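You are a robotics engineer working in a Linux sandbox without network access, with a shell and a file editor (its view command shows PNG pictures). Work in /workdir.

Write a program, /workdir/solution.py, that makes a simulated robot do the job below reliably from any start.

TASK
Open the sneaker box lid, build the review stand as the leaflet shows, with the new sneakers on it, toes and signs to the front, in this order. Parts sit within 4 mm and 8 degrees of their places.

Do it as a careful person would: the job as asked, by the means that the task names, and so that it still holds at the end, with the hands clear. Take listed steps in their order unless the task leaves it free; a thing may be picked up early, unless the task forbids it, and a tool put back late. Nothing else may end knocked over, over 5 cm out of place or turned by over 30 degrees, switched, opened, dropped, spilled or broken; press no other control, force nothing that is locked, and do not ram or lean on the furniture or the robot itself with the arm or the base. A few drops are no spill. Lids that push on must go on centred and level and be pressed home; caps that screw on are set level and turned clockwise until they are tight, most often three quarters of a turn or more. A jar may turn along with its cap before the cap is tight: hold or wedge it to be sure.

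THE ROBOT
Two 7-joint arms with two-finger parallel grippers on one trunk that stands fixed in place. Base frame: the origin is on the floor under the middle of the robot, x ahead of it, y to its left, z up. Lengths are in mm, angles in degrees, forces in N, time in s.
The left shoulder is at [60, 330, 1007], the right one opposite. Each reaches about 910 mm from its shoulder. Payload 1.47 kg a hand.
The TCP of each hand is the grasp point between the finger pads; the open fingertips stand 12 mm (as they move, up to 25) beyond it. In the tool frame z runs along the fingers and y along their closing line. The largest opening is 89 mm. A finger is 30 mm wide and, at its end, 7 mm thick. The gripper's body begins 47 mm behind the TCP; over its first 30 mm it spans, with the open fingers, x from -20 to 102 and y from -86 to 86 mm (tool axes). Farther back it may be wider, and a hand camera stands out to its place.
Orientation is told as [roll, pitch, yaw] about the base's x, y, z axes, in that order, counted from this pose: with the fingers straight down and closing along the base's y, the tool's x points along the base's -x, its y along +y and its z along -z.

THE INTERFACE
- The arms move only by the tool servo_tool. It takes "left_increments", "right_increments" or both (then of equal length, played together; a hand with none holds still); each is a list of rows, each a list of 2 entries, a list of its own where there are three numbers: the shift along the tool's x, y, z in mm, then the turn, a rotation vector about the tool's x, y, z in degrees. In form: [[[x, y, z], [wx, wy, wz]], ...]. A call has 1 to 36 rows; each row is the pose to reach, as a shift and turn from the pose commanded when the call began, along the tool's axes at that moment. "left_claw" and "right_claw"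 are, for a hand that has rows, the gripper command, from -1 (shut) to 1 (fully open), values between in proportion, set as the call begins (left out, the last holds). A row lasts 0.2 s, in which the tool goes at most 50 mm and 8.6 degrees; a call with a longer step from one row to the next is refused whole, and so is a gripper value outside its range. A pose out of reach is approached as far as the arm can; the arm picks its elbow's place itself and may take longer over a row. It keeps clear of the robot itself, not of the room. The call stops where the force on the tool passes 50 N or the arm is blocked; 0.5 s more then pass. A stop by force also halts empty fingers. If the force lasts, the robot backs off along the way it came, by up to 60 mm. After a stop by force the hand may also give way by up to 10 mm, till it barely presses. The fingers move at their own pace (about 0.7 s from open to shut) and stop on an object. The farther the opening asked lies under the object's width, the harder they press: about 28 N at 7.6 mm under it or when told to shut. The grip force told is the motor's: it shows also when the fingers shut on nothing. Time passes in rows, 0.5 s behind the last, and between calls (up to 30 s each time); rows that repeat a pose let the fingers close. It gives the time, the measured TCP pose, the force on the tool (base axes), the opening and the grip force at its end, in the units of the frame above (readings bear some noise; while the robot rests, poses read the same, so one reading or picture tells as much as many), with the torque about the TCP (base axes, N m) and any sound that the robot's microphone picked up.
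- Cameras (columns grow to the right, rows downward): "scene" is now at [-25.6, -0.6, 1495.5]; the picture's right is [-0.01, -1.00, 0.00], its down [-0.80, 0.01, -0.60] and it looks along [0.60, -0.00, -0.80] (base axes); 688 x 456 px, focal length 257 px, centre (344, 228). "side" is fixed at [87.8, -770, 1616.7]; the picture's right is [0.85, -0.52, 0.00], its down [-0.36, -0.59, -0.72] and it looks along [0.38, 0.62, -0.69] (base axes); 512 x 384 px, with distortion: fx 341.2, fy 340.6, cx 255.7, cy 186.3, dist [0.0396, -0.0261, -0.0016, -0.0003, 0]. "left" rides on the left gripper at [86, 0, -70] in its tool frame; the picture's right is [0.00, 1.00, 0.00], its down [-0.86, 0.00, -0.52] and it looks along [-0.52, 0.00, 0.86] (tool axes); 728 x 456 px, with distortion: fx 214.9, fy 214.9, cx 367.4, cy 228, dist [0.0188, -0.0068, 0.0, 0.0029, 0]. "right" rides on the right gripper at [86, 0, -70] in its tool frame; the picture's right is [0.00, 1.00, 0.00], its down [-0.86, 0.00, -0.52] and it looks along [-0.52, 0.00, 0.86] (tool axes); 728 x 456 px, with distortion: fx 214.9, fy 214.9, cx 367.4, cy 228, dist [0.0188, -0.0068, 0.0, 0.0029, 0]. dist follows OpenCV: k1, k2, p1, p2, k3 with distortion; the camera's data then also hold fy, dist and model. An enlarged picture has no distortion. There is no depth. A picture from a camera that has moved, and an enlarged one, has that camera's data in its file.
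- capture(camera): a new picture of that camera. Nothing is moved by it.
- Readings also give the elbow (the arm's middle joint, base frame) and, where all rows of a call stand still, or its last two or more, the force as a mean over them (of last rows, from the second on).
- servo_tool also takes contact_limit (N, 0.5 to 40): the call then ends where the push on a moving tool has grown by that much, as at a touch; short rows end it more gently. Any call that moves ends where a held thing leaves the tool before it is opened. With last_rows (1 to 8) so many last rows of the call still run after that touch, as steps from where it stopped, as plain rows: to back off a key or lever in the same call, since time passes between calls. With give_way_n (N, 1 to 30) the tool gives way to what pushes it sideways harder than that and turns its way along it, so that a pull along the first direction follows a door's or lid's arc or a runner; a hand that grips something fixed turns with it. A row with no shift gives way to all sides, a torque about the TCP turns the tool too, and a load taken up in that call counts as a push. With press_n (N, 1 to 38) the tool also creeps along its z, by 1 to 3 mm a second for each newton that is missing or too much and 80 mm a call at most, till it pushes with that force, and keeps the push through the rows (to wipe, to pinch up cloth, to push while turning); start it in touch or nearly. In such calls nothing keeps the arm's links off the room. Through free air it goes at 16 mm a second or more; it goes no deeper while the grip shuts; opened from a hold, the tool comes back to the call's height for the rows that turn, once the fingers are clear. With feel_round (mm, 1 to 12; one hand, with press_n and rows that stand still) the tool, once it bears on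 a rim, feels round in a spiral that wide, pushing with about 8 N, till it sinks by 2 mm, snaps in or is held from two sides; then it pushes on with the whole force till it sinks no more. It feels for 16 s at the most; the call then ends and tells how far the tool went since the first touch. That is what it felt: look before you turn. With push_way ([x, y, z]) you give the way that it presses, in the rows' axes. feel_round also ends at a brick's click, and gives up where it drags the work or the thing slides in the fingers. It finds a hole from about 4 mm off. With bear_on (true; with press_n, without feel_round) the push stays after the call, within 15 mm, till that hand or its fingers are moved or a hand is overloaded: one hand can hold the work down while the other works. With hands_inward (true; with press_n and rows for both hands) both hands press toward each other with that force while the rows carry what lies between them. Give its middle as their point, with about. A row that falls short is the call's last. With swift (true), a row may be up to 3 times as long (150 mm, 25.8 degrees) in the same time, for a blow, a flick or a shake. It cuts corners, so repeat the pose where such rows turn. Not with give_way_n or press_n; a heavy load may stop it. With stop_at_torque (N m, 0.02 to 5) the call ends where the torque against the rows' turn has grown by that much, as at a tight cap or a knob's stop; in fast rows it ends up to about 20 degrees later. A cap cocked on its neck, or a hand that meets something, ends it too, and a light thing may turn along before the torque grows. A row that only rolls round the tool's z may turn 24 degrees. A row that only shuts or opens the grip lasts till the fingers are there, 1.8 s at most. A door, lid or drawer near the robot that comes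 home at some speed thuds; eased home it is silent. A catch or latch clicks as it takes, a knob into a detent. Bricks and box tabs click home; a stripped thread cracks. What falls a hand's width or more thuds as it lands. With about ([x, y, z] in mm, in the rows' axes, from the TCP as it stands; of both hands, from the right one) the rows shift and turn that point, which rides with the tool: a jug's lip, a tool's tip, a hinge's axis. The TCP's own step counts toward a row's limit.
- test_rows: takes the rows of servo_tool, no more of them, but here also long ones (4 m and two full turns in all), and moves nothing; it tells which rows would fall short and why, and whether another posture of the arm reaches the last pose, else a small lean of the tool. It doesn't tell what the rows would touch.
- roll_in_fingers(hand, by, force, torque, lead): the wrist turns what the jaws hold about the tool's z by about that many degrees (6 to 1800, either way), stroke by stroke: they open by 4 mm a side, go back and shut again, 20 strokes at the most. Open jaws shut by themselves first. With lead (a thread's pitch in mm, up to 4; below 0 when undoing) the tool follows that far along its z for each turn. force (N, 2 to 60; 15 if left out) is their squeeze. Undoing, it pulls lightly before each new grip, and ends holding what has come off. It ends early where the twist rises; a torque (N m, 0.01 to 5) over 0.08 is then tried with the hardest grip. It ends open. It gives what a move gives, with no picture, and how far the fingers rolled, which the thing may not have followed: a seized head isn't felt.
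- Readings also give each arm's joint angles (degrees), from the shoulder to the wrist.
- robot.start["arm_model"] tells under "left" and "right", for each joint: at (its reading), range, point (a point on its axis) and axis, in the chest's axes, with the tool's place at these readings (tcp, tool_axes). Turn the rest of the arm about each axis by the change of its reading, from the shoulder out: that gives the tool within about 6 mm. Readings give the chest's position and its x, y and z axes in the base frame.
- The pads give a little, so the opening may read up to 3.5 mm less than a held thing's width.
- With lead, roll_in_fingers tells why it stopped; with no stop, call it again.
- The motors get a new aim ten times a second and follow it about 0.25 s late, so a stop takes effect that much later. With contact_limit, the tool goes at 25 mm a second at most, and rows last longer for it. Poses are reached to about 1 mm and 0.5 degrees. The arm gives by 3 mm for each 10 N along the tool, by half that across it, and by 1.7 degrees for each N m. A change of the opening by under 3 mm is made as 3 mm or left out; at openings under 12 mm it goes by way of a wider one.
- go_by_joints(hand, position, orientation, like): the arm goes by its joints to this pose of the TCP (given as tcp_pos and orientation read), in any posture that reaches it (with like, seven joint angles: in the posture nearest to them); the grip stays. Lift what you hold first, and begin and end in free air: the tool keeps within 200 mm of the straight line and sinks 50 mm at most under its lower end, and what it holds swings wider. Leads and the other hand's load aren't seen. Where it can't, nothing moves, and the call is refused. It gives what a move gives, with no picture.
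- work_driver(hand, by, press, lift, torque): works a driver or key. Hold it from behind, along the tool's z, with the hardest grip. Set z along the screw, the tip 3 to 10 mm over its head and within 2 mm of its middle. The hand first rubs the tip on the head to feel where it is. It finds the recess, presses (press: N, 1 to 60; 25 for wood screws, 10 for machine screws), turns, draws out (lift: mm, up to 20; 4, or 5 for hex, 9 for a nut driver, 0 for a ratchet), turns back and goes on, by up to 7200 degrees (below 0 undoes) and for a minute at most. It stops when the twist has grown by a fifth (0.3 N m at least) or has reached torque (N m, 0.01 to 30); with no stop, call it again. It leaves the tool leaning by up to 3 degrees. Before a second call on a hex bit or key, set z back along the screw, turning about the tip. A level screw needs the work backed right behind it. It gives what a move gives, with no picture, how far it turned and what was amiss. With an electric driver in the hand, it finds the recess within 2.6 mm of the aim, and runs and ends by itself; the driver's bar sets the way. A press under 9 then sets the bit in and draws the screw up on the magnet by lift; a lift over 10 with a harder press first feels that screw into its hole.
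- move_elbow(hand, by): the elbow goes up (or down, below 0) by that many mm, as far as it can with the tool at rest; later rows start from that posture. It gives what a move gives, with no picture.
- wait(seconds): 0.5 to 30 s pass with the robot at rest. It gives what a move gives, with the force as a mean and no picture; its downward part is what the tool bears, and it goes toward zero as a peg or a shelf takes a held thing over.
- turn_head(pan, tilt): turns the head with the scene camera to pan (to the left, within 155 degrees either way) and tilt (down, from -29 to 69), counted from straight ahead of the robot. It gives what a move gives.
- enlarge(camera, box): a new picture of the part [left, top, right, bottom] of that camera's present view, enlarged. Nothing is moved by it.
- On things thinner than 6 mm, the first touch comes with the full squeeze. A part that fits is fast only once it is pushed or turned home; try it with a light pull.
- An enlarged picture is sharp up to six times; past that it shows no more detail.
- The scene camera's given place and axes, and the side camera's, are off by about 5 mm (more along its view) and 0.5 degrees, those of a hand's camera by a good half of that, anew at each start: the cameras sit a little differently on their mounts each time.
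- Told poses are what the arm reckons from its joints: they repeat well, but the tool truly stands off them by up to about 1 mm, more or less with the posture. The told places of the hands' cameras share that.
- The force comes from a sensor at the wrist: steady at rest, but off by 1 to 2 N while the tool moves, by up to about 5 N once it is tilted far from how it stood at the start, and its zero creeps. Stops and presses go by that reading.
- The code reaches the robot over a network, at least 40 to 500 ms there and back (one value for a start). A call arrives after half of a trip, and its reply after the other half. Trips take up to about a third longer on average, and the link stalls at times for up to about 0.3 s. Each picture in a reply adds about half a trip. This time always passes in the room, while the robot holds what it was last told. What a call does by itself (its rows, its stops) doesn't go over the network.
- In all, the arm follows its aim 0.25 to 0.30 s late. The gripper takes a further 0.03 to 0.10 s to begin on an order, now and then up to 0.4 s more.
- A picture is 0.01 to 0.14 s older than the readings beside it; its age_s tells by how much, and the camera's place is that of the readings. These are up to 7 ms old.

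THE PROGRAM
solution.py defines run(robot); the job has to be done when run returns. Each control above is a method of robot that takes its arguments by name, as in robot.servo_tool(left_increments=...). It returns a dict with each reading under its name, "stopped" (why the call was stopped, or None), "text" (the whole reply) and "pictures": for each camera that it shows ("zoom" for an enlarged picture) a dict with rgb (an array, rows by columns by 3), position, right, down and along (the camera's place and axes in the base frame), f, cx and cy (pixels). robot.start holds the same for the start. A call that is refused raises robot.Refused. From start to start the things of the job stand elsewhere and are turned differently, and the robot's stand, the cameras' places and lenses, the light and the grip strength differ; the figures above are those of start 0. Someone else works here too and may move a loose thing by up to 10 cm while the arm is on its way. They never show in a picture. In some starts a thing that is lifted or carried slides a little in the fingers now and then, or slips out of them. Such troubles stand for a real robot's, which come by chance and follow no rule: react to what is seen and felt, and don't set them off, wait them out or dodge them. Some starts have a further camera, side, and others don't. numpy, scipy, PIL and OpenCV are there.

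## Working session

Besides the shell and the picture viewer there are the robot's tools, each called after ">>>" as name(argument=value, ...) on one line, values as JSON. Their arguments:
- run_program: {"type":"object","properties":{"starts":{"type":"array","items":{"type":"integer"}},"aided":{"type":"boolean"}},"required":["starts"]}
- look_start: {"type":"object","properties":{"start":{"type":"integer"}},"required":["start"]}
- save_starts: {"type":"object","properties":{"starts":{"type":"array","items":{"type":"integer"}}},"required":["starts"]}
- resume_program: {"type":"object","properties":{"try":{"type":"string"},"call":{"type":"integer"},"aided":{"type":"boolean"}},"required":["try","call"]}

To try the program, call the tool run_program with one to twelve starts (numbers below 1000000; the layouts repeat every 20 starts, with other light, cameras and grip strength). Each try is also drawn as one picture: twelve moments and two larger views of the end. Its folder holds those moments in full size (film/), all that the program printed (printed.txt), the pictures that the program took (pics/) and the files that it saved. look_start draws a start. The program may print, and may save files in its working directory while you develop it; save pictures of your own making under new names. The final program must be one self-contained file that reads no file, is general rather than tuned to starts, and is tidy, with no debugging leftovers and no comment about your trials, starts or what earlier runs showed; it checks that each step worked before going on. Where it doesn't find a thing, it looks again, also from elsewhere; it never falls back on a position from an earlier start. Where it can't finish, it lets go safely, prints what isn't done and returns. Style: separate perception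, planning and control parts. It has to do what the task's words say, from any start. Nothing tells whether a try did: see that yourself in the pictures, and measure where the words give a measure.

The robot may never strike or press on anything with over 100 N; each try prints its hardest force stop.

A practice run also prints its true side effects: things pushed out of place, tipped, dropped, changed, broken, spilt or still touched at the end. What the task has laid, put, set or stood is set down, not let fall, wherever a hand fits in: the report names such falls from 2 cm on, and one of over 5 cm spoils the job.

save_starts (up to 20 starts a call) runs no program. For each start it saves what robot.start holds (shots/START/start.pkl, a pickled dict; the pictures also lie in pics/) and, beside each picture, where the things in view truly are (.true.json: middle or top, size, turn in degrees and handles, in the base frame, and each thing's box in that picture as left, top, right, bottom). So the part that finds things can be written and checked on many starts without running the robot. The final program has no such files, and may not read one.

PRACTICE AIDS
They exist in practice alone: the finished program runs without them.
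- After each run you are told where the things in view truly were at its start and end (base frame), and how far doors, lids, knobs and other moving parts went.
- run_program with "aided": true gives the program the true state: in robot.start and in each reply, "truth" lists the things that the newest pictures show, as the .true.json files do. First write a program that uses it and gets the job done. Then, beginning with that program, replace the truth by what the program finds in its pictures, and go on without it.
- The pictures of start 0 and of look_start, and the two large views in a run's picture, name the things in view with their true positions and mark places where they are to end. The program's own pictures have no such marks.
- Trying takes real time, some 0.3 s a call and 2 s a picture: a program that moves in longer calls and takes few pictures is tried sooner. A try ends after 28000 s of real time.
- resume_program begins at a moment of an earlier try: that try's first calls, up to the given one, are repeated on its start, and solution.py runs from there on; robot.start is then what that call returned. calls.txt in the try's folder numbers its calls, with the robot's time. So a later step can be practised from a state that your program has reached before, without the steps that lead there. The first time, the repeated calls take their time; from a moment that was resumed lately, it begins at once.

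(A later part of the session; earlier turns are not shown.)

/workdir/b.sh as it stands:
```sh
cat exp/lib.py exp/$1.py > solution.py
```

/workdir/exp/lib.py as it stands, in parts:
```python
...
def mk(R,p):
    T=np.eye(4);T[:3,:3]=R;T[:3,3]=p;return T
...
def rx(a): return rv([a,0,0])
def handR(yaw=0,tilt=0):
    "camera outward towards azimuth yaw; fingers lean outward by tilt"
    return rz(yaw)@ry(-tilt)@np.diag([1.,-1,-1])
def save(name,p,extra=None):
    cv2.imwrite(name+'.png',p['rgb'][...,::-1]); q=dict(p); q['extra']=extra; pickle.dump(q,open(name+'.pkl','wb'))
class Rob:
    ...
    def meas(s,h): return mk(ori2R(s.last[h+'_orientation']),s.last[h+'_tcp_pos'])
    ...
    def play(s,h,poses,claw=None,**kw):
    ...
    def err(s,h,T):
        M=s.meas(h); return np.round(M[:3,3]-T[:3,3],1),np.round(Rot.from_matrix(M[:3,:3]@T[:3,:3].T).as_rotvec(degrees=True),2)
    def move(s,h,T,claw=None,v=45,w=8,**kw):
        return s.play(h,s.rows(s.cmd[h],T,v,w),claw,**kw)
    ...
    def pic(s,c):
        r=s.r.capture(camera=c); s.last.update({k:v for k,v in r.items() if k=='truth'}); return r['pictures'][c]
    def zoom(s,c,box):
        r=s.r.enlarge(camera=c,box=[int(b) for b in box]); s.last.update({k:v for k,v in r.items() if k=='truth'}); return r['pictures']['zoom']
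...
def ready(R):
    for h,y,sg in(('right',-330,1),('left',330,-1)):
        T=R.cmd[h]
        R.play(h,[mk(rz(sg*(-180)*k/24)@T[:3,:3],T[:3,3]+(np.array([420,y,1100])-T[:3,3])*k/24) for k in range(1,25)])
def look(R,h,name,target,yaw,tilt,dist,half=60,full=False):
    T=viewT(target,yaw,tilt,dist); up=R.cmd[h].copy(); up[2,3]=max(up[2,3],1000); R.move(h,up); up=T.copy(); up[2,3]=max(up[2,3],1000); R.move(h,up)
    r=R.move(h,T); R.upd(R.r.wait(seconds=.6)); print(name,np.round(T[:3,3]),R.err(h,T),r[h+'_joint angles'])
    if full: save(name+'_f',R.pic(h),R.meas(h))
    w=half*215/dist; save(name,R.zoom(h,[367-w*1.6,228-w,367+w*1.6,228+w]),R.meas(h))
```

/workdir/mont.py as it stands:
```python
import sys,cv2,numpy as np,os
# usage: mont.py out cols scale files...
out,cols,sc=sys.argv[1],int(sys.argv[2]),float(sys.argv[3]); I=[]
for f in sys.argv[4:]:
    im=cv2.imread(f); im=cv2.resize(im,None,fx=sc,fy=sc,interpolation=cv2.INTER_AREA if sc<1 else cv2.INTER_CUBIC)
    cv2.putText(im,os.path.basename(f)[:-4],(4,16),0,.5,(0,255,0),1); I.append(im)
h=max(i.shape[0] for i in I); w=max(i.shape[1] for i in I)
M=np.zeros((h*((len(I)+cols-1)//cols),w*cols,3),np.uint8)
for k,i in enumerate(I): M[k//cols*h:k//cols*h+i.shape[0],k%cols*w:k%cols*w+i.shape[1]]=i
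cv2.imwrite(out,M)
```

View /workdir/pics/m1.png

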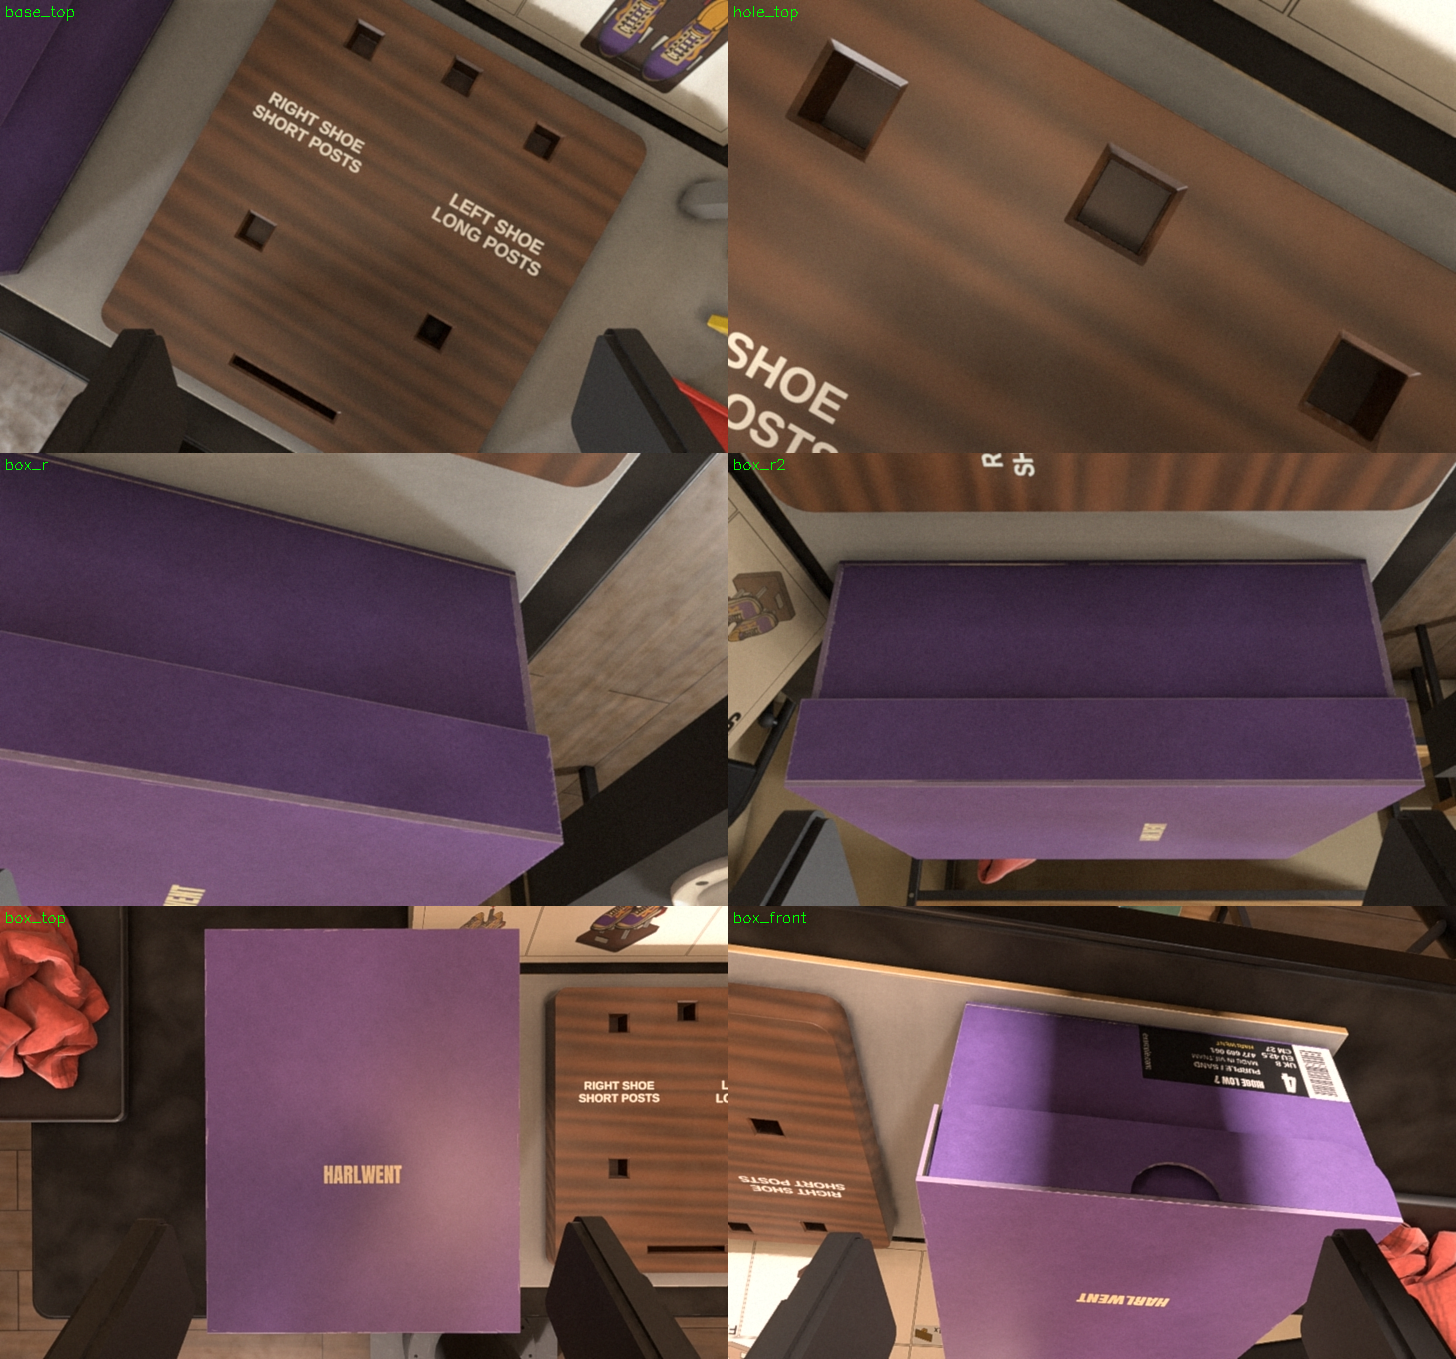

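View /workdir/pics/m2.png

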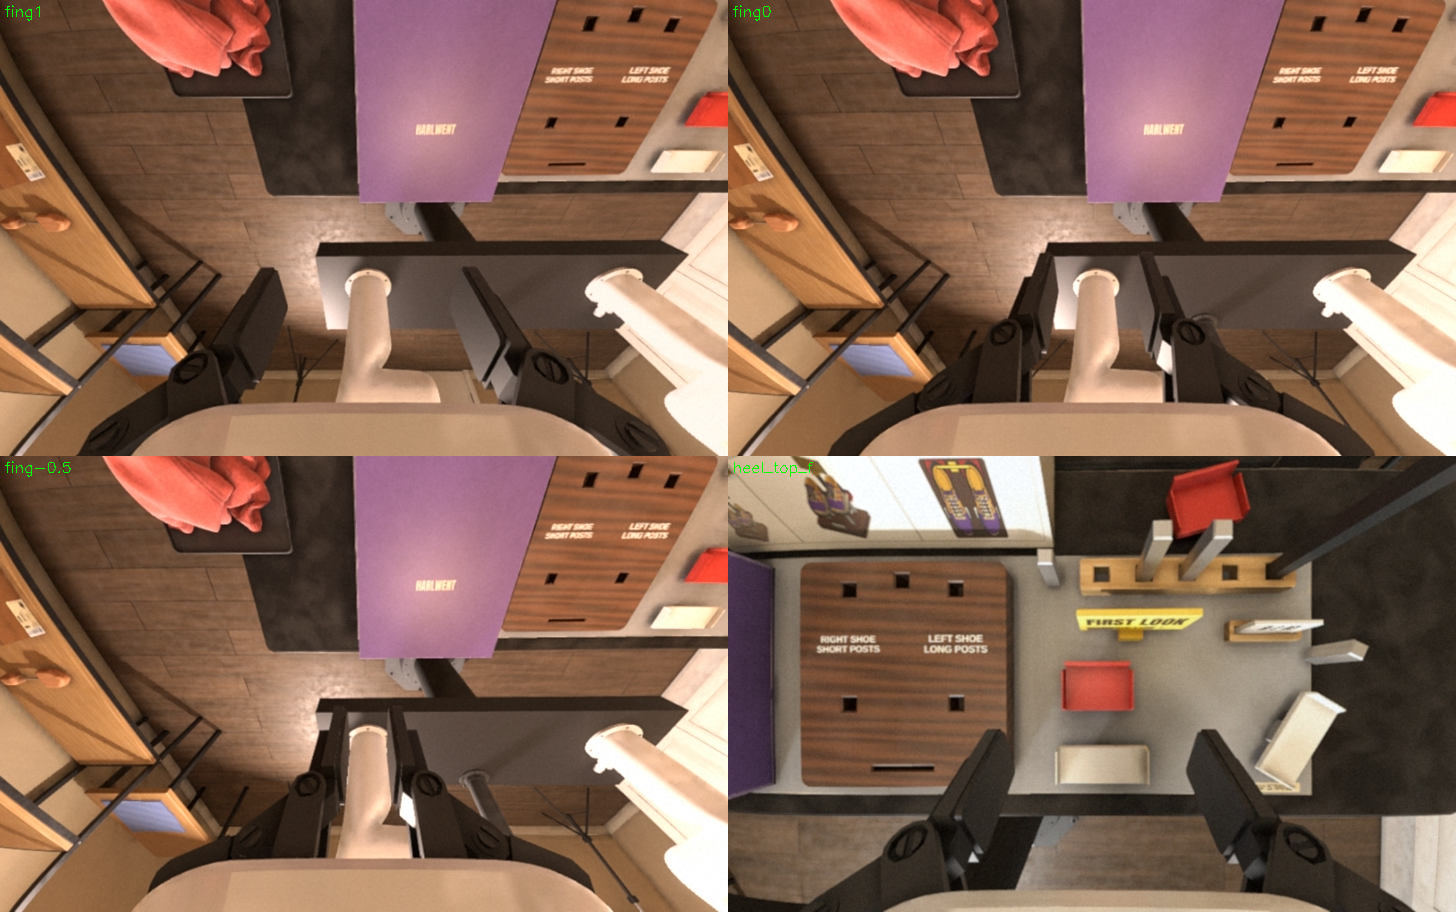

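```bash
cd /workdir; cat > meas.py <<'E'
import pickle,numpy as np,cv2
np.set_printoptions(precision=1,suppress=True)
def L(f): return pickle.load(open(f,'rb'))
def ray(p,u,v):
    x=np.array([(u-p['cx'])/p['f'],(v-p['cy'])/p.get('fy',p['f'])])
    if 'dist' in p: x=cv2.undistortPoints(x.reshape(1,1,2),np.eye(3),np.array(p['dist'])).ravel()
    return p['right']*x[0]+p['down']*x[1]+p['along']
def onp(p,u,v,val,ax=2):
    d=ray(p,u,v); return p['position']+d*(val-p['position'][ax])/d[ax]
def tri(*obs):
    A=np.zeros((3,3));b=np.zeros(3)
    for p,u,v in obs:
        d=ray(p,u,v);d/=np.linalg.norm(d);M=np.eye(3)-np.outer(d,d);A+=M;b+=M@p['position']
    return np.linalg.solve(A,b)
def ortho(p,z,c,half,res=.25,ax=2):
    g=np.arange(-half,half,res); X,Y=np.meshgrid(c[0]-g,c[1]-g,indexing='ij')
    P=np.stack([X,Y,np.full_like(X,z)],-1)-p['position']
    d=P@p['along']; u=P@p['right']/d*p['f']+p['cx']; v=P@p['down']/d*p['f']+p['cy']
    return cv2.remap(p['rgb'][...,::-1],u.astype('f4'),v.astype('f4'),cv2.INTER_CUBIC)
E
python3 -c "
from meas import *
D='runs/004_start2/'
p=L(D+'box_top.pkl')
for uv in [(205,23),(519,23),(520,426),(207,426)]: print('lid',onp(p,*uv,836))
for uv in [(619,117),(687,106),(619,262),(647,343),(556,85),(556,360)]: print('base',onp(p,*uv,740))
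p=L(D+'box_r2.pkl')
for uv in [(112,109),(638,108)]: print('foot',onp(p,*uv,716))
for uv in [(58,327),(695,327)]: print('lidtop',onp(p,*uv,836))
for uv in [(73,246),(677,246)]: print('skirt',onp(p,*uv,800),onp(p,*uv,122,1))
p=L(D+'box_front.pkl')
for uv in [(238,98),(618,133)]: print('foot',onp(p,*uv,716))
for uv in [(188,274),(674,317)]: print('lidtop',onp(p,*uv,836))
for uv in [(205,198),(210,199),(217,196),(640,238)]: print('skirt',onp(p,*uv,354,0))
p=L(D+'base_top.pkl')
for uv in [(364,39),(462,76),(542,141),(255,230),(433,332),(232,357),(339,416)]: print('base',onp(p,*uv,740)-[495,-60,0])
p=L(D+'hole_top.pkl')
for uv in [(104,38),(181,84),(136,162),(58,116),(381,141),(459,187),(414,266),(336,220)]: print('hole',onp(p,*uv,740)-[495,-60,0])
"
python3 -c "
import cv2
a=cv2.imread('/workdir/runs/004_start2/box_front.png')[170:300,160:290]; b=cv2.imread('/workdir/runs/004_start2/hole_top.png')[130:280,320:470]
import numpy as np
cv2.imwrite('/workdir/pics/m1.png',np.hstack([cv2.resize(a,(600,600),interpolation=cv2.INTER_CUBIC),cv2.resize(cv2.convertScaleAbs(b,alpha=2),(600,600),interpolation=cv2.INTER_CUBIC)]))"
```

```text
lid [638.2 343.8 836. ]
lid [639.7 123.3 836. ]
lid [355.8 121.1 836. ]
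lid [355.3 341.5 836. ]
base [596.7   0.3 740. ]
base [607.1 -61.8 740. ]
base [464.6  -0.5 740. ]
base [390.8 -26.6 740. ]
base [625.4  58.  740. ]
base [375.1  56.5 740. ]
foot [632.9 130.9 716. ]
foot [349.  129.1 716. ]
lidtop [638.6 132.8 836. ]
lidtop [342.8 131.1 836. ]
skirt [633.6 121.2 800. ] [634.  122.  799.7]
skirt [349.  120.1 800. ] [347.9 122.  799.2]
foot [359.5 126.6 716. ]
foot [346.5 349.9 716. ]
lidtop [357.6 123.9 836. ]
lidtop [355.5 345.6 836. ]
skirt [354.  123.8 796.6]
skirt [354.  126.1 796.9]
skirt [354.  128.8 794.6]
skirt [354.  343.  790.6]
base [100.5  60.2 740. ]
base [110.8  -3.4 740. ]
base [100.7 -66.  740. ]
base [-34.8  59.9 740. ]
base [-34.7 -66.5 740. ]
base [-109.8   33.2  740. ]
base [-108.5  -42.   740. ]
hole [108.2  71.5 740. ]
hole [107.8  51.8 740. ]
hole [ 88.1  51.9 740. ]
hole [ 88.3  71.7 740. ]
hole [118.8   7.5 740. ]
hole [118.6 -12.3 740. ]
hole [ 98.7 -12.4 740. ]
hole [ 98.9   7.5 740. ]
```

View /workdir/pics/m1.png

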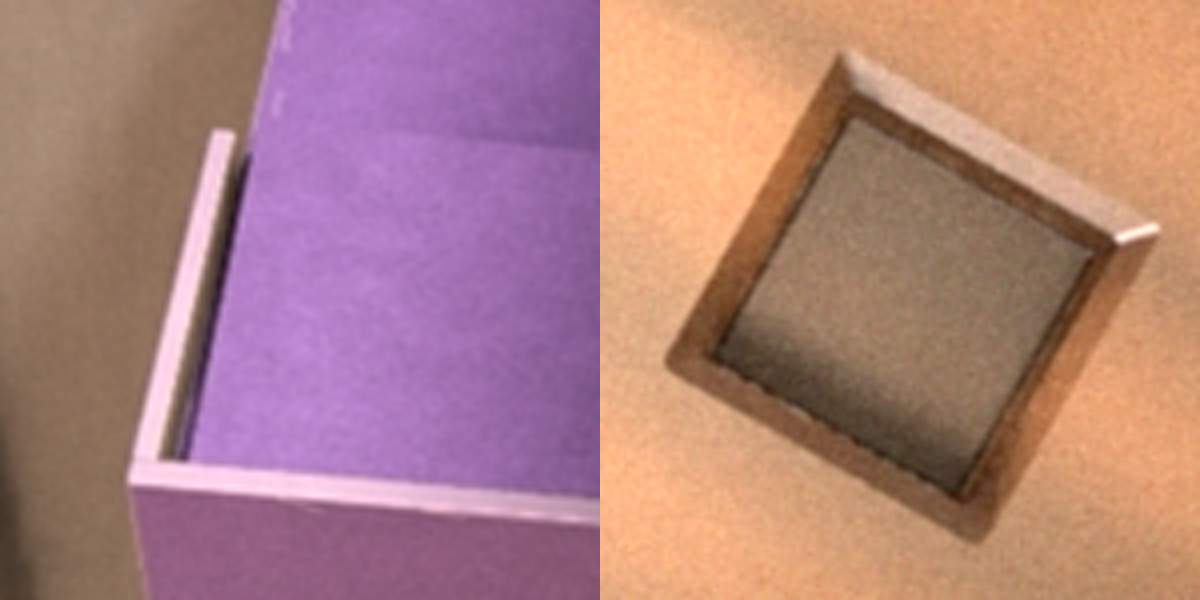

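```bash
cd /workdir; cat >> exp/lib.py <<'E'
def tip(gap): return 12+np.sqrt(55**2-(gap/2-9)**2)-42.04
def claw(gap): return float(np.clip(gap/44.4-1,-1,1))
def truth(R,name): return [t for t in R.last['truth'] if t['name']==name]
def lidT(piv,x,a,pitch,u,w,gap):
    "lower fingertip at (u,w) of the lid turned by a"
    H=rx(90-pitch)@handR(0,0); p=np.array([x,piv[1],piv[2]])+rx(-a)@np.array([0,-u,w])
    return mk(H,p-H@np.array([0,gap/2,tip(gap)]))
E
cat > exp/e3.py <<'E'
def run(robot):
    R=Rob(robot); lid=truth(R,'sneaker box lid')[0]; piv=lid['pivot']; x=piv[0]-40; ready(R); g=75
    T=lidT(piv,x,0,35,250,-46,g); up=T.copy(); up[2,3]+=150
    R.move('left',up,claw=claw(g)); r=R.move('left',T); print(R.err('left',T),r['left_joint angles'],r['left_wrist_force'],r['left_finger_gap'])
    r=R.move('left',lidT(piv,x,0,35,205,-46,g),v=5,contact_limit=3); print(r['text'][:600])
    M=R.meas('left'); tp=M@np.array([0,g/2,tip(g),1]); print('tip',tp); u=piv[1]-tp[1]+.7
    R.move('left',lidT(piv,x,0,35,u,-46,g)); 
    def rep(s):
        r=R.last; R.pic('scene'); print(s,r['left_wrist_force'],R.err('left',R.cmd['left'])[0],[t['now'] for t in truth(R,'sneaker box lid')],r['left_joint angles'],r['stopped'])
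    for dz in (5,10,15,25,40,55):
        R.move('left',lidT(piv,x,0,35,u,-46+dz,g),v=5); rep(dz)
    for a in (15,20,30,45,60,75,90,105,120,135,150,160):
        R.move('left',lidT(piv,x,a,35+max(0,a-40)*.8,208,-46,g),v=20); rep(a)
    save('sc',R.pic('scene'))
E
sh b.sh e3
```

```text
(no output)
```

>>> run_program(starts=[2], aided=true)

```text
start 2: the program ran to its end; ended at 49 s after 43 calls; force stops 0; side effects: none; picture: runs/005_start2/film.png
truly, at the start (base frame, mm): sneaker box lid middle [495.0, 221.0, 831.0], turned to -0.0 degrees (shut 0.0, open 165.0); stand base middle [495.0, -60.0, 728.0], turned -90.0 degrees; short stand post middle [615.0, -231.0, 741.0], turned 180.0 degrees; short stand post middle [517.0, -549.0, 741.0], turned -25.0 degrees; heel rest middle [481.0, -285.0, 735.0], turned -90.0 degrees; toe rest middle [390.0, -290.0, 732.0], turned -90.0 degrees; long stand post middle [613.0, -340.0, 761.0], turned -90.0 degrees; long stand post middle [613.0, -390.0, 761.0], turned -90.0 degrees; heel rest middle [692.0, -410.0, 729.0], turned -76.0 degrees; toe rest middle [419.0, -512.0, 732.0], turned -31.0 degrees; sign mast middle [613.0, -490.0, 811.0], turned -90.0 degrees; title sign middle [551.0, -325.0, 749.0], turned -90.0 degrees; score plate middle [547.0, -485.0, 738.0], turned -90.0 degrees
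truly, at the end (base frame, mm): sneaker box lid middle [495.0, 224.0, 831.0], turned to -0.0 degrees (shut 0.0, open 165.0); stand base middle [495.0, -60.0, 728.0], turned -90.0 degrees; short stand post middle [615.0, -231.0, 741.0], turned 179.0 degrees; short stand post middle [517.0, -549.0, 741.0], turned -26.0 degrees; heel rest middle [481.0, -285.0, 735.0], turned -90.0 degrees; toe rest middle [390.0, -290.0, 732.0], turned -90.0 degrees; long stand post middle [613.0, -340.0, 761.0], turned -90.0 degrees; long stand post middle [613.0, -390.0, 761.0], turned -90.0 degrees; heel rest middle [692.0, -410.0, 729.0], turned -76.0 degrees; toe rest middle [419.0, -512.0, 732.0], turned -31.0 degrees; sign mast middle [613.0, -490.0, 811.0], turned -90.0 degrees; title sign middle [551.0, -325.0, 749.0], turned -90.0 degrees; score plate middle [547.0, -485.0, 738.0], turned -90.0 degrees; red t-shirt middle [623.0, 579.0, 750.0], its own corners (two of the hem, then the upper outer ends) [[705.0, 534.0, 716.0], [537.0, 510.0, 726.0], [560.0, 566.0, 715.0], [660.0, 579.0, 715.0]], the middle of its top edge [537.0, 639.0, 720.0], 19% lying open; sneaker box middle [495.0, 238.0, 775.0], turned -90.0 degrees; gray work board middle [495.0, -100.0, 722.0], turned -90.0 degrees
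truly, parts that move: sneaker box lid turns from 0 (shut) to 165 (open) degrees: -0 at the start, -0 to -0 on the way, -0 at the end
): the force on the tool changed by as much as was asked; the commanded pose now lies on the row's line, as far along as the tool got
clock: 17.9
left_tcp_pos: [454.5, 135.7, 830.7]
left_orientation: [-54.8, 0.0, -179.8]
left_wrist_force: [0.5, 0.0, -0.8]
left_ft_torque: [0.09, 0.06, 0.07]
left_finger_gap: 74.8
left_grip_force: 0.1
left_joint angles: [21.5, 39.0, 29.1, 99.0, -47.3, 98.9, 69.0]
left_elbow: [255.9, 226.2, 1206.1]
right_tcp_pos: [419.8, -329.9, 1099.8]
right_orientation: [-0.4, 0.0, -179.9]
right_wrist_force: [-0.3, -0.1, -0.1]
right_ft_torque: [0.02, -0.05, 0.0]
right_finger_gap: 88.7
right_grip_force: 0.0
right_joint angles: [20.7, -23.7, -16.2, 117.2, -6.1, 85.6, 6.2]
right_elbow: [-2.0, -368.8, 1295.9]
left
tip [454.52696476 127.97519772 790.25778801   1.        ]
5 [0.6, -0.1, -0.6] [ 0.5 -1.6 -0.2] [-0.0] [22.0, 39.0, 29.0, 98.4, -47.5, 99.7, 68.4] None
10 [0.7, 0.1, -1.0] [ 0.3 -1.1 -0.7] [-0.0] [22.0, 38.4, 29.1, 98.5, -47.3, 100.1, 68.1] None
15 [0.6, -0.1, -0.7] [ 0.5 -0.9 -0.6] [-0.0] [21.9, 37.9, 29.2, 98.4, -47.1, 100.4, 67.7] None
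25 [0.6, -0.2, -0.7] [ 0.7 -1.9  0.2] [-0.0] [22.0, 36.8, 29.3, 98.2, -46.7, 101.3, 66.9] None
40 [0.6, -0.1, -0.9] [ 0.5 -1.6 -0.5] [-0.0] [21.9, 35.2, 29.5, 98.1, -46.2, 102.3, 65.8] None
55 [0.5, 0.1, -1.1] [ 0.2 -1.6 -0.1] [-0.0] [21.9, 33.7, 29.7, 97.8, -45.7, 103.5, 64.7] None
15 [0.7, -0.1, -1.3] [ 0.2 -2.1 -0.8] [-0.0] [21.7, 33.4, 29.7, 98.2, -45.7, 103.3, 64.6] None
20 [0.7, 0.0, -0.8] [ 0.  -1.5 -0.1] [-0.0] [21.4, 31.2, 29.9, 98.2, -45.1, 104.5, 63.0] None
30 [0.6, -0.1, -1.0] [ 0.3 -1.2  0.1] [-0.0] [20.6, 26.9, 30.0, 98.2, -44.3, 106.7, 59.5] None
45 [0.7, 0.1, -1.2] [ 1.  -1.8  0.1] [-0.0] [16.1, 17.4, 30.3, 101.1, -41.3, 105.1, 52.8] None
60 [0.5, -0.3, -0.6] [ 0.1 -2.2 -0.2] [-0.0] [7.5, 1.6, 27.6, 109.0, -32.1, 93.9, 40.0] None
75 [0.6, 0.4, -0.7] [ 0.9 -1.5  0.3] [-0.0] [1.9, -9.7, 19.7, 114.0, -21.9, 85.5, 24.6] None
90 [0.1, 0.5, -0.3] [ 0.8 -1.6 -0.2] [-0.0] [-1.9, -15.6, 9.5, 116.8, -12.5, 80.5, 9.4] None
105 [-0.1, 0.4, -0.1] [ 1.  -1.5  0.5] [-0.0] [-5.2, -15.8, -1.0, 116.8, -3.5, 78.6, -5.9] None
120 [-0.4, 0.5, 0.2] [ 1.2 -1.4  0.2] [-0.0] [-8.7, -10.9, -11.0, 114.4, 6.3, 79.2, -21.0] None
135 [-0.7, 0.5, -0.1] [ 1.5 -1.5  1.2] [-0.0] [-13.2, -0.9, -19.1, 109.3, 17.3, 83.4, -36.4] None
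150 [-1.4, 0.1, 0.7] [ 1.7 -1.6  1.2] [-0.0] [-19.9, 12.7, -23.1, 102.4, 28.0, 90.4, -49.8] None
160 [-0.9, 0.0, 0.0] [ 2.  -1.   1.2] [-0.0] [-25.6, 23.1, -23.0, 96.3, 33.8, 96.3, -56.5] None
```

```bash
cd /workdir/runs/005_start2; head -c 700 printed.txt; ls pics | head -30; python3 -c "
import cv2,numpy as np,glob
F=sorted(glob.glob('pics/0*_scene.png'))[1:7]
I=[cv2.resize(cv2.imread(f)[170:320,230:390],None,fx=3,fy=3,interpolation=cv2.INTER_CUBIC) for f in F]
cv2.imwrite('/workdir/pics/m1.png',np.vstack([np.hstack(I[:3]),np.hstack(I[3:])]))"
```

```text
(array([-0.1,  0.3,  0.1]), array([-0.1, -0. ,  0.2])) [26.3, 43.2, 28.0, 91.5, -46.3, 102.4, 69.0] [0.3, -0.5, -0.8] 74.8
STOP stopped in row 9 (left hand): the force on the tool changed by as much as was asked; the commanded pose now lies on the row's line, as far along as the tool got
clock: 17.9
left_tcp_pos: [454.5, 135.7, 830.7]
left_orientation: [-54.8, 0.0, -179.8]
left_wrist_force: [0.5, 0.0, -0.8]
left_ft_torque: [0.09, 0.06, 0.07]
left_finger_gap: 74.8
left_grip_force: 0.1
left_joint angles: [21.5, 39.0, 29.1, 99.0, -47.3, 98.9, 69.0]
left_elbow: [255.9, 226.2, 1206.1]
right_tcp_pos: [419.8, -329.9, 1099.8]
right_orientation: [-0.4, 0.0, -179.9]
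right_wrist_force: [-0.3, -0.1, -0.000_left.json
000_left.png
000_right.json
000_right.png
000_scene.json
000_scene.png
000_side.json
000_side.png
011_scene.json
011_scene.png
013_scene.json
013_scene.png
015_scene.json
015_scene.png
017_scene.json
017_scene.png
019_scene.json
019_scene.png
021_scene.json
021_scene.png
023_scene.json
023_scene.png
025_scene.json
025_scene.png
027_scene.json
027_scene.png
029_scene.json
029_scene.png
031_scene.json
031_scene.png
```

View /workdir/pics/m1.png

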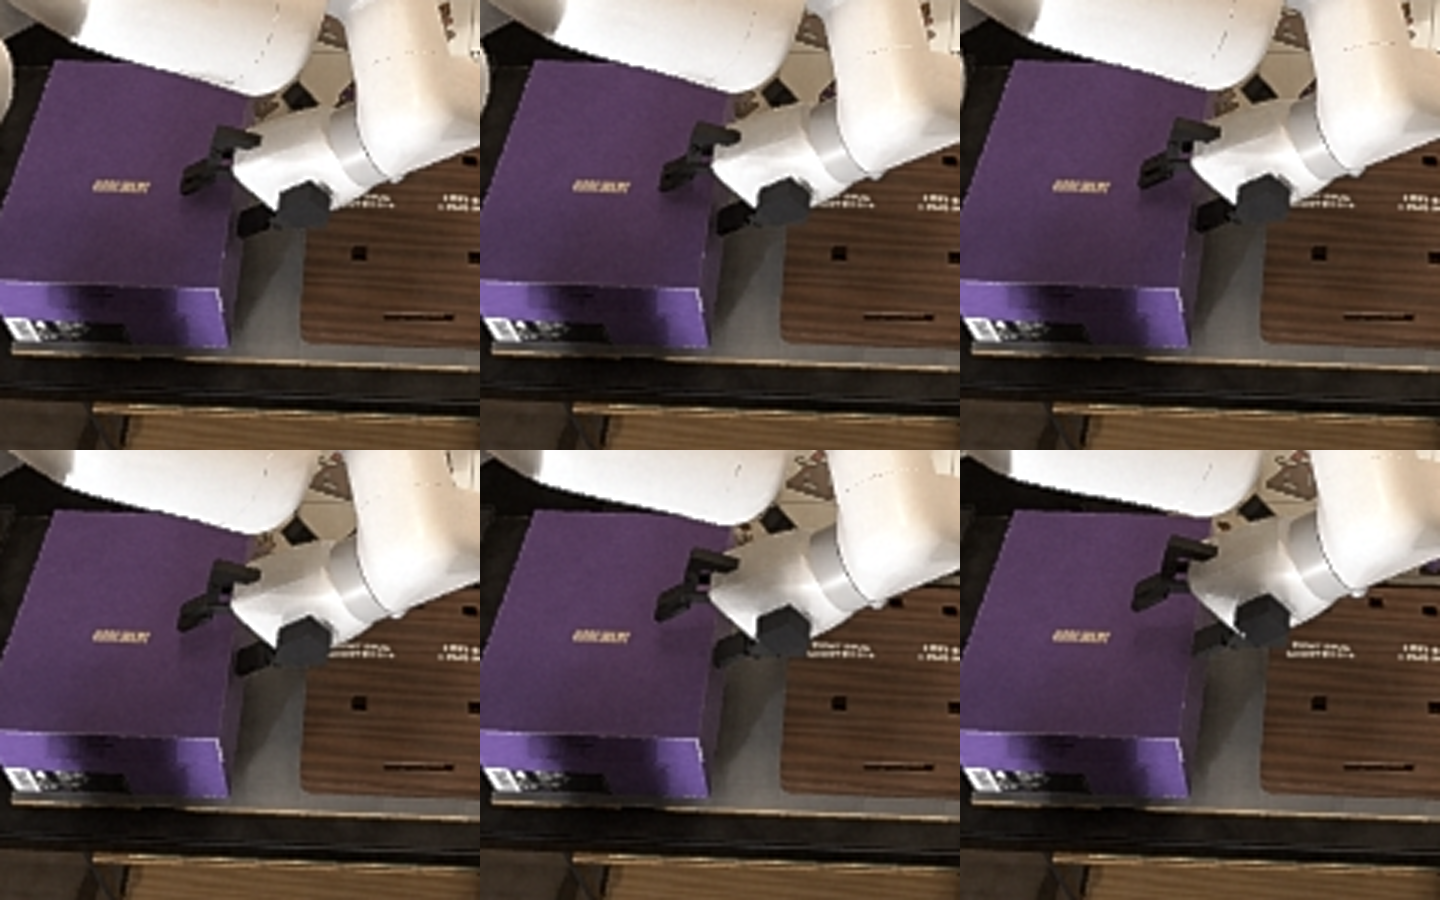

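```bash
cd /workdir; cat > exp/e3.py <<'E'
def run(robot):
    R=Rob(robot); lid=truth(R,'sneaker box lid')[0]; piv=lid['pivot']; x=piv[0]-40; ready(R); g=75
    T=lidT(piv,x,0,35,250,-46,g); up=T.copy(); up[2,3]+=150
    R.move('left',up,claw=claw(g)); r=R.move('left',T)
    r=R.move('left',lidT(piv,x,0,35,214.5,-46,g),v=5); print(r['left_wrist_force'],R.err('left',R.cmd['left'])[0])
    u=215.5
    def rep(s):
        r=R.last; R.pic('scene'); print(s,r['left_wrist_force'],R.err('left',R.cmd['left'])[0],[(t['now'],t['pivot']) for t in truth(R,'sneaker box lid')],r['stopped'])
    for dz in (5,10,15,25,40,55):
        R.move('left',lidT(piv,x,0,35,u,-46+dz,g),v=5); rep(dz)
    for a in (15,20,30,45,60,75,90,105,120,135,150,160):
        R.move('left',lidT(piv,x,a,35+max(0,a-40)*.8,208,-46,g),v=20); rep(a)
    R.move('right',mk(handR(30,20),[450,0,1100]))
    look(R,'right','in_top',[495,235,780],30,31,330,160,True)
E
sh b.sh e3
```

```text
(no output)
```

>>> run_program(starts=[2], aided=true)

```text
start 2: the program ran to its end; ended at 57 s after 48 calls; force stops 0; side effects: none; picture: runs/006_start2/film.png
truly, at the start (base frame, mm): sneaker box lid middle [495.0, 221.0, 831.0], turned to -0.0 degrees (shut 0.0, open 165.0); stand base middle [495.0, -60.0, 728.0], turned -90.0 degrees; short stand post middle [615.0, -231.0, 741.0], turned 180.0 degrees; short stand post middle [517.0, -549.0, 741.0], turned -25.0 degrees; heel rest middle [481.0, -285.0, 735.0], turned -90.0 degrees; toe rest middle [390.0, -290.0, 732.0], turned -90.0 degrees; long stand post middle [613.0, -340.0, 761.0], turned -90.0 degrees; long stand post middle [613.0, -390.0, 761.0], turned -90.0 degrees; heel rest middle [692.0, -410.0, 729.0], turned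 -76.0 degrees; toe rest middle [419.0, -512.0, 732.0], turned -31.0 degrees; sign mast middle [613.0, -490.0, 811.0], turned -90.0 degrees; title sign middle [551.0, -325.0, 749.0], turned -90.0 degrees; score plate middle [547.0, -485.0, 738.0], turned -90.0 degrees
truly, at the end (base frame, mm): sneaker box lid middle [496.0, 461.0, 872.0], turned to 165.0 degrees (shut 0.0, open 165.0); stand base middle [495.0, -60.0, 728.0], turned -90.0 degrees; short stand post middle [615.0, -231.0, 741.0], turned 179.0 degrees; short stand post middle [517.0, -549.0, 741.0], turned -26.0 degrees; heel rest middle [480.0, -285.0, 735.0], turned -90.0 degrees; toe rest middle [390.0, -290.0, 732.0], turned -90.0 degrees; right trail sneaker middle [495.0, 287.0, 763.0], turned 180.0 degrees; long stand post middle [613.0, -340.0, 761.0], turned -90.0 degrees; long stand post middle [613.0, -390.0, 761.0], turned -90.0 degrees; heel rest middle [692.0, -410.0, 729.0], turned -76.0 degrees; toe rest middle [419.0, -512.0, 732.0], turned -31.0 degrees; left trail sneaker middle [495.0, 185.0, 763.0], turned 180.0 degrees; sign mast middle [613.0, -490.0, 811.0], turned -90.0 degrees; title sign middle [551.0, -325.0, 749.0], turned -90.0 degrees; score plate middle [547.0, -485.0, 738.0], turned -90.0 degrees; sneaker box middle [495.0, 236.0, 775.0], turned -90.0 degrees
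truly, parts that move: sneaker box lid turns from 0 (shut) to 165 (open) degrees: -0 at the start, -0 to 165 on the way, 165 at the end
[1.0, -2.6, -1.2] [-0.3 -0.3  0.3]
5 [0.6, 0.0, -1.1] [-0.4  0.5 -0.5] [(0.3, [495.0, 344.0, 836.0])] None
10 [0.6, -0.9, -1.7] [-0.3 -0.4 -0.8] [(1.4, [495.0, 344.0, 836.0])] None
15 [0.4, -0.7, -1.2] [-0.4 -0.3 -0.1] [(3.1, [495.0, 344.0, 836.0])] None
25 [0.7, -0.8, -1.3] [-0.5  0.4 -0.3] [(6.0, [495.0, 344.0, 836.0])] None
40 [0.3, -0.1, -1.4] [-0.6 -0.2  0.1] [(9.9, [495.0, 344.0, 836.0])] None
55 [1.2, 0.0, -1.5] [ 0.2 -0.1 -0.6] [(13.7, [495.0, 344.0, 836.0])] None
15 [0.6, -0.8, -1.6] [ 0.  -0.3  0.1] [(14.3, [495.0, 344.0, 836.0])] None
20 [0.7, -0.3, -1.0] [-0.2  0.2 -0.5] [(19.0, [495.0, 344.0, 836.0])] None
30 [0.7, -0.6, -1.2] [-0.7  0.1  0.2] [(28.5, [495.0, 344.0, 836.0])] None
45 [0.7, 0.0, -1.3] [ 0.1  0.3 -0.6] [(43.0, [495.0, 344.0, 836.0])] None
60 [0.8, 0.4, -1.0] [-0.5  0.7  0.3] [(58.0, [495.0, 344.0, 836.0])] None
75 [0.6, -0.1, -0.8] [-0.7  0.3  0.1] [(72.8, [495.0, 344.0, 836.0])] None
90 [0.0, 0.3, -0.5] [ 0.   0.3 -0.5] [(87.7, [495.0, 344.0, 836.0])] None
105 [0.2, 0.3, -0.2] [-0.3  0.5 -0.4] [(102.6, [495.0, 344.0, 836.0])] None
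120 [-0.2, -0.7, 0.0] [-0.3 -0.1 -0.8] [(117.8, [495.0, 344.0, 836.0])] None
135 [-0.1, 0.0, 0.6] [-0.4  0.5 -0.1] [(133.2, [495.0, 344.0, 836.0])] None
150 [-0.9, 0.2, 0.2] [-0.3  0.7  0.4] [(152.6, [495.0, 344.0, 836.0])] None
160 [-1.0, 0.0, 0.3] [-0.4 -0.3 -0.1] [(165.0, [495.0, 344.0, 836.0])] None
in_top [ 463.  217. 1006.] (array([-0.2,  0.1,  0. ]), array([-0.07, -0.04,  0.15])) [50.2, 21.4, 7.6, 93.4, -25.6, 39.7, 42.6]
```

```bash
cd /workdir/runs/006_start2; ls film; python3 ../../mont.py ../../pics/m1.png 2 1 in_top.png in_top_f.png film/0[38]*.png
```

```text
00_0s.png
01_11s.png
02_20s.png
03_23s.png
04_26s.png
05_29s.png
06_33s.png
07_37s.png
08_40s.png
09_44s.png
10_47s.png
11_57s.png
```

View /workdir/pics/m1.png

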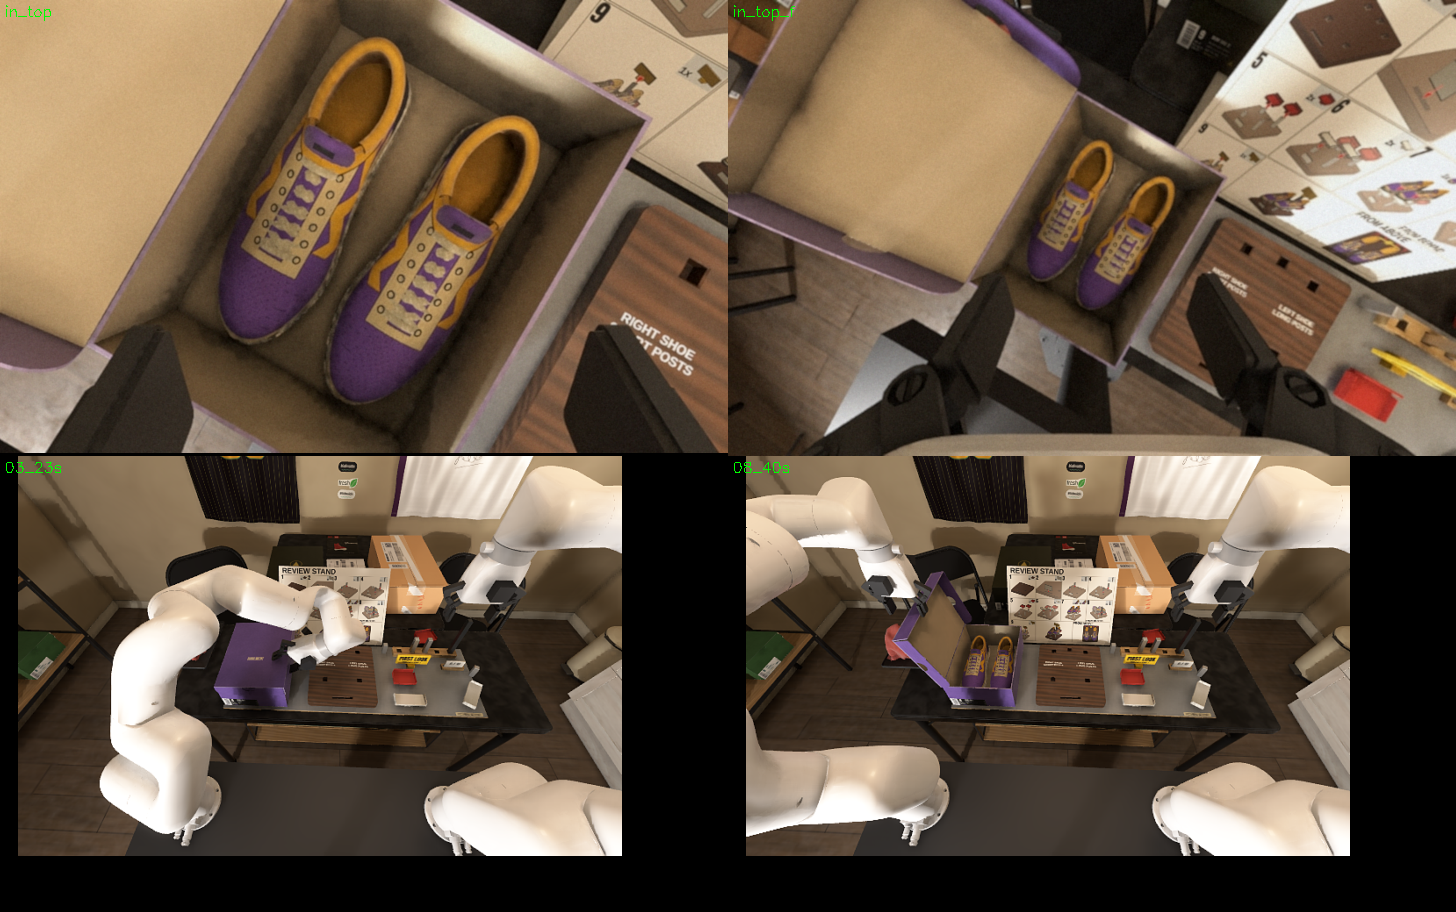

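```bash
cd /workdir; grep -n . runs/006_start2/calls.txt | tail -8; cat > exp/e4.py <<'E'
def run(robot):
    R=Rob(robot)
    R.move('left',mk(handR(0,0),[420,450,1150]),claw=1)
    R.move('right',mk(handR(0,0),[420,-330,1100]))
    R.pic('scene'); 
    for t in R.last['truth']:
        if 'sneak' in t['name']: print(t)
    look(R,'left','s_top',[495,185,780],0,31,300,140)
    look(R,'left','s_top2',[495,287,780],0,31,300,140)
    look(R,'left','s_a',[540,185,780],90,0,280,80)
    look(R,'left','s_b',[540,287,780],-90,0,280,80)
    look(R,'left','s_c',[540,235,780],0,0,280,90)
    look(R,'left','s_d',[520,235,780],-170,-10,280,90)
    R.move('left',mk(handR(-170,0),[420,330,1100]))
    # left camera looks horizontally at the right hand
    TL=mk(rx(-59)@handR(90,0),[450,150,1100]); R.move('left',mk(handR(0,0),[420,330,1100])); R.move('left',TL)
    for yaw,c in ((0,1),(90,1),(90,0),(90,-1),(-90,1)):
        R.move('right',mk(handR(yaw,0),[450,-250,1100]),claw=c); R.play('right',[R.cmd['right']]*5)
        save(f'hand{yaw}_{c}',R.zoom('left',[367-128,228-80,367+128,228+80]),R.meas('right'))
E
sh b.sh e4
```

```text
41:41 47.4 s capture
42:42 50.6 s servo_tool
43:43 52.3 s servo_tool
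44:44 54.4 s servo_tool
45:45 55.3 s servo_tool
46:46 56.7 s wait
47:47 56.9 s capture
48:48 57.2 s enlarge
```

>>> resume_program(try="006_start2", call=46, aided=true)

```text
start 2: the program ran to its end; ended at 141 s after 51 calls; force stops 0; side effects: none; picture: runs/007_start2/film.png
truly, at the start (base frame, mm): sneaker box lid middle [495.0, 221.0, 831.0], turned to -0.0 degrees (shut 0.0, open 165.0); stand base middle [495.0, -60.0, 728.0], turned -90.0 degrees; short stand post middle [615.0, -231.0, 741.0], turned 180.0 degrees; short stand post middle [517.0, -549.0, 741.0], turned -25.0 degrees; heel rest middle [481.0, -285.0, 735.0], turned -90.0 degrees; toe rest middle [390.0, -290.0, 732.0], turned -90.0 degrees; long stand post middle [613.0, -340.0, 761.0], turned -90.0 degrees; long stand post middle [613.0, -390.0, 761.0], turned -90.0 degrees; heel rest middle [692.0, -410.0, 729.0], turned -76.0 degrees; toe rest middle [419.0, -512.0, 732.0], turned -31.0 degrees; sign mast middle [613.0, -490.0, 811.0], turned -90.0 degrees; title sign middle [551.0, -325.0, 749.0], turned -90.0 degrees; score plate middle [547.0, -485.0, 738.0], turned -90.0 degrees
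truly, at the end (base frame, mm): sneaker box lid middle [496.0, 461.0, 872.0], turned to 165.0 degrees (shut 0.0, open 165.0); stand base middle [495.0, -60.0, 728.0], turned -90.0 degrees; short stand post middle [615.0, -231.0, 741.0], turned 179.0 degrees; short stand post middle [517.0, -549.0, 741.0], turned -26.0 degrees; heel rest middle [480.0, -285.0, 735.0], turned -90.0 degrees; toe rest middle [390.0, -290.0, 732.0], turned -90.0 degrees; right trail sneaker middle [495.0, 287.0, 763.0], turned 180.0 degrees; long stand post middle [613.0, -340.0, 761.0], turned -90.0 degrees; long stand post middle [613.0, -390.0, 761.0], turned -90.0 degrees; heel rest middle [692.0, -410.0, 729.0], turned -76.0 degrees; toe rest middle [419.0, -512.0, 732.0], turned -31.0 degrees; left trail sneaker middle [495.0, 185.0, 763.0], turned 180.0 degrees; sign mast middle [613.0, -490.0, 811.0], turned -90.0 degrees; title sign middle [551.0, -325.0, 749.0], turned -90.0 degrees; score plate middle [547.0, -485.0, 738.0], turned -90.0 degrees; sneaker box middle [495.0, 236.0, 775.0], turned -90.0 degrees
truly, parts that move: sneaker box lid turns from 0 (shut) to 165 (open) degrees: -0 at the start, -0 to 165 on the way, 165 at the end
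{'name': 'sneaker box lid', 'centre': [496.0, 461.0, 872.0], 'handles': [[496.0, 547.0, 927.0], [355.0, 502.0, 915.0]], 'moves': 'turns', 'axis': [-1.0, 0.0, 0.0], 'pivot': [495.0, 344.0, 836.0], 'now': 165.0, 'shut_open': [0.0, 165.0]}
{'name': 'right trail sneaker', 'centre': [495.0, 287.0, 763.0], 'size': [248.0, 87.0, 89.0], 'yaw': 180.0, 'tilt': 0, 'foot_top_z': [719.0, 808.0]}
{'name': 'left trail sneaker', 'centre': [495.0, 185.0, 763.0], 'size': [248.0, 87.0, 89.0], 'yaw': 180.0, 'tilt': 0, 'foot_top_z': [719.0, 808.0]}
s_top [458. 185. 976.] (array([-1. , -0.1, -0.2]), array([ 0.09, -0.1 , -0.05])) [-4.5, -30.1, 28.6, 152.8, 3.7, 25.3, 21.4]
s_top2 [458. 287. 976.] (array([-0.6,  0.1, -0.1]), array([ 0.09, -0.2 , -0.05])) [-3.1, -33.8, 11.2, 158.2, 5.0, 24.2, 4.0]
s_a [540. 244. 949.] (array([-0.5,  0.3, -0.4]), array([ 0.2,  0.1, -0.2])) [-24.9, 5.6, 36.3, 114.5, -4.0, 61.3, 103.0]
s_b [540. 228. 949.] (array([-0.8,  0.1,  0.1]), array([ 0. , -0.3, -0. ])) [-23.3, 5.8, 36.6, 114.4, -4.0, 60.8, -74.9]
s_c [599. 235. 949.] (array([-0.7,  0.2,  0. ]), array([ 0.1, -0. , -0.2])) [-13.3, 17.1, 26.4, 100.1, -8.4, 64.7, 15.6]
s_d [434. 220. 937.] (array([-0.7,  0.2, -0.6]), array([0.27, 0.15, 0.15])) [-3.8, -21.1, 21.7, 144.4, 3.9, 46.6, -155.2]
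```

```bash
cd /workdir/runs/007_start2; python3 ../../mont.py ../../pics/m1.png 2 1 s_top.png s_top2.png s_a.png s_b.png s_c.png s_d.png;  python3 ../../mont.py ../../pics/m2.png 2 1 hand0_1.png hand90_1.png hand90_0.png hand-90_1.png
```

```text
(no output)
```

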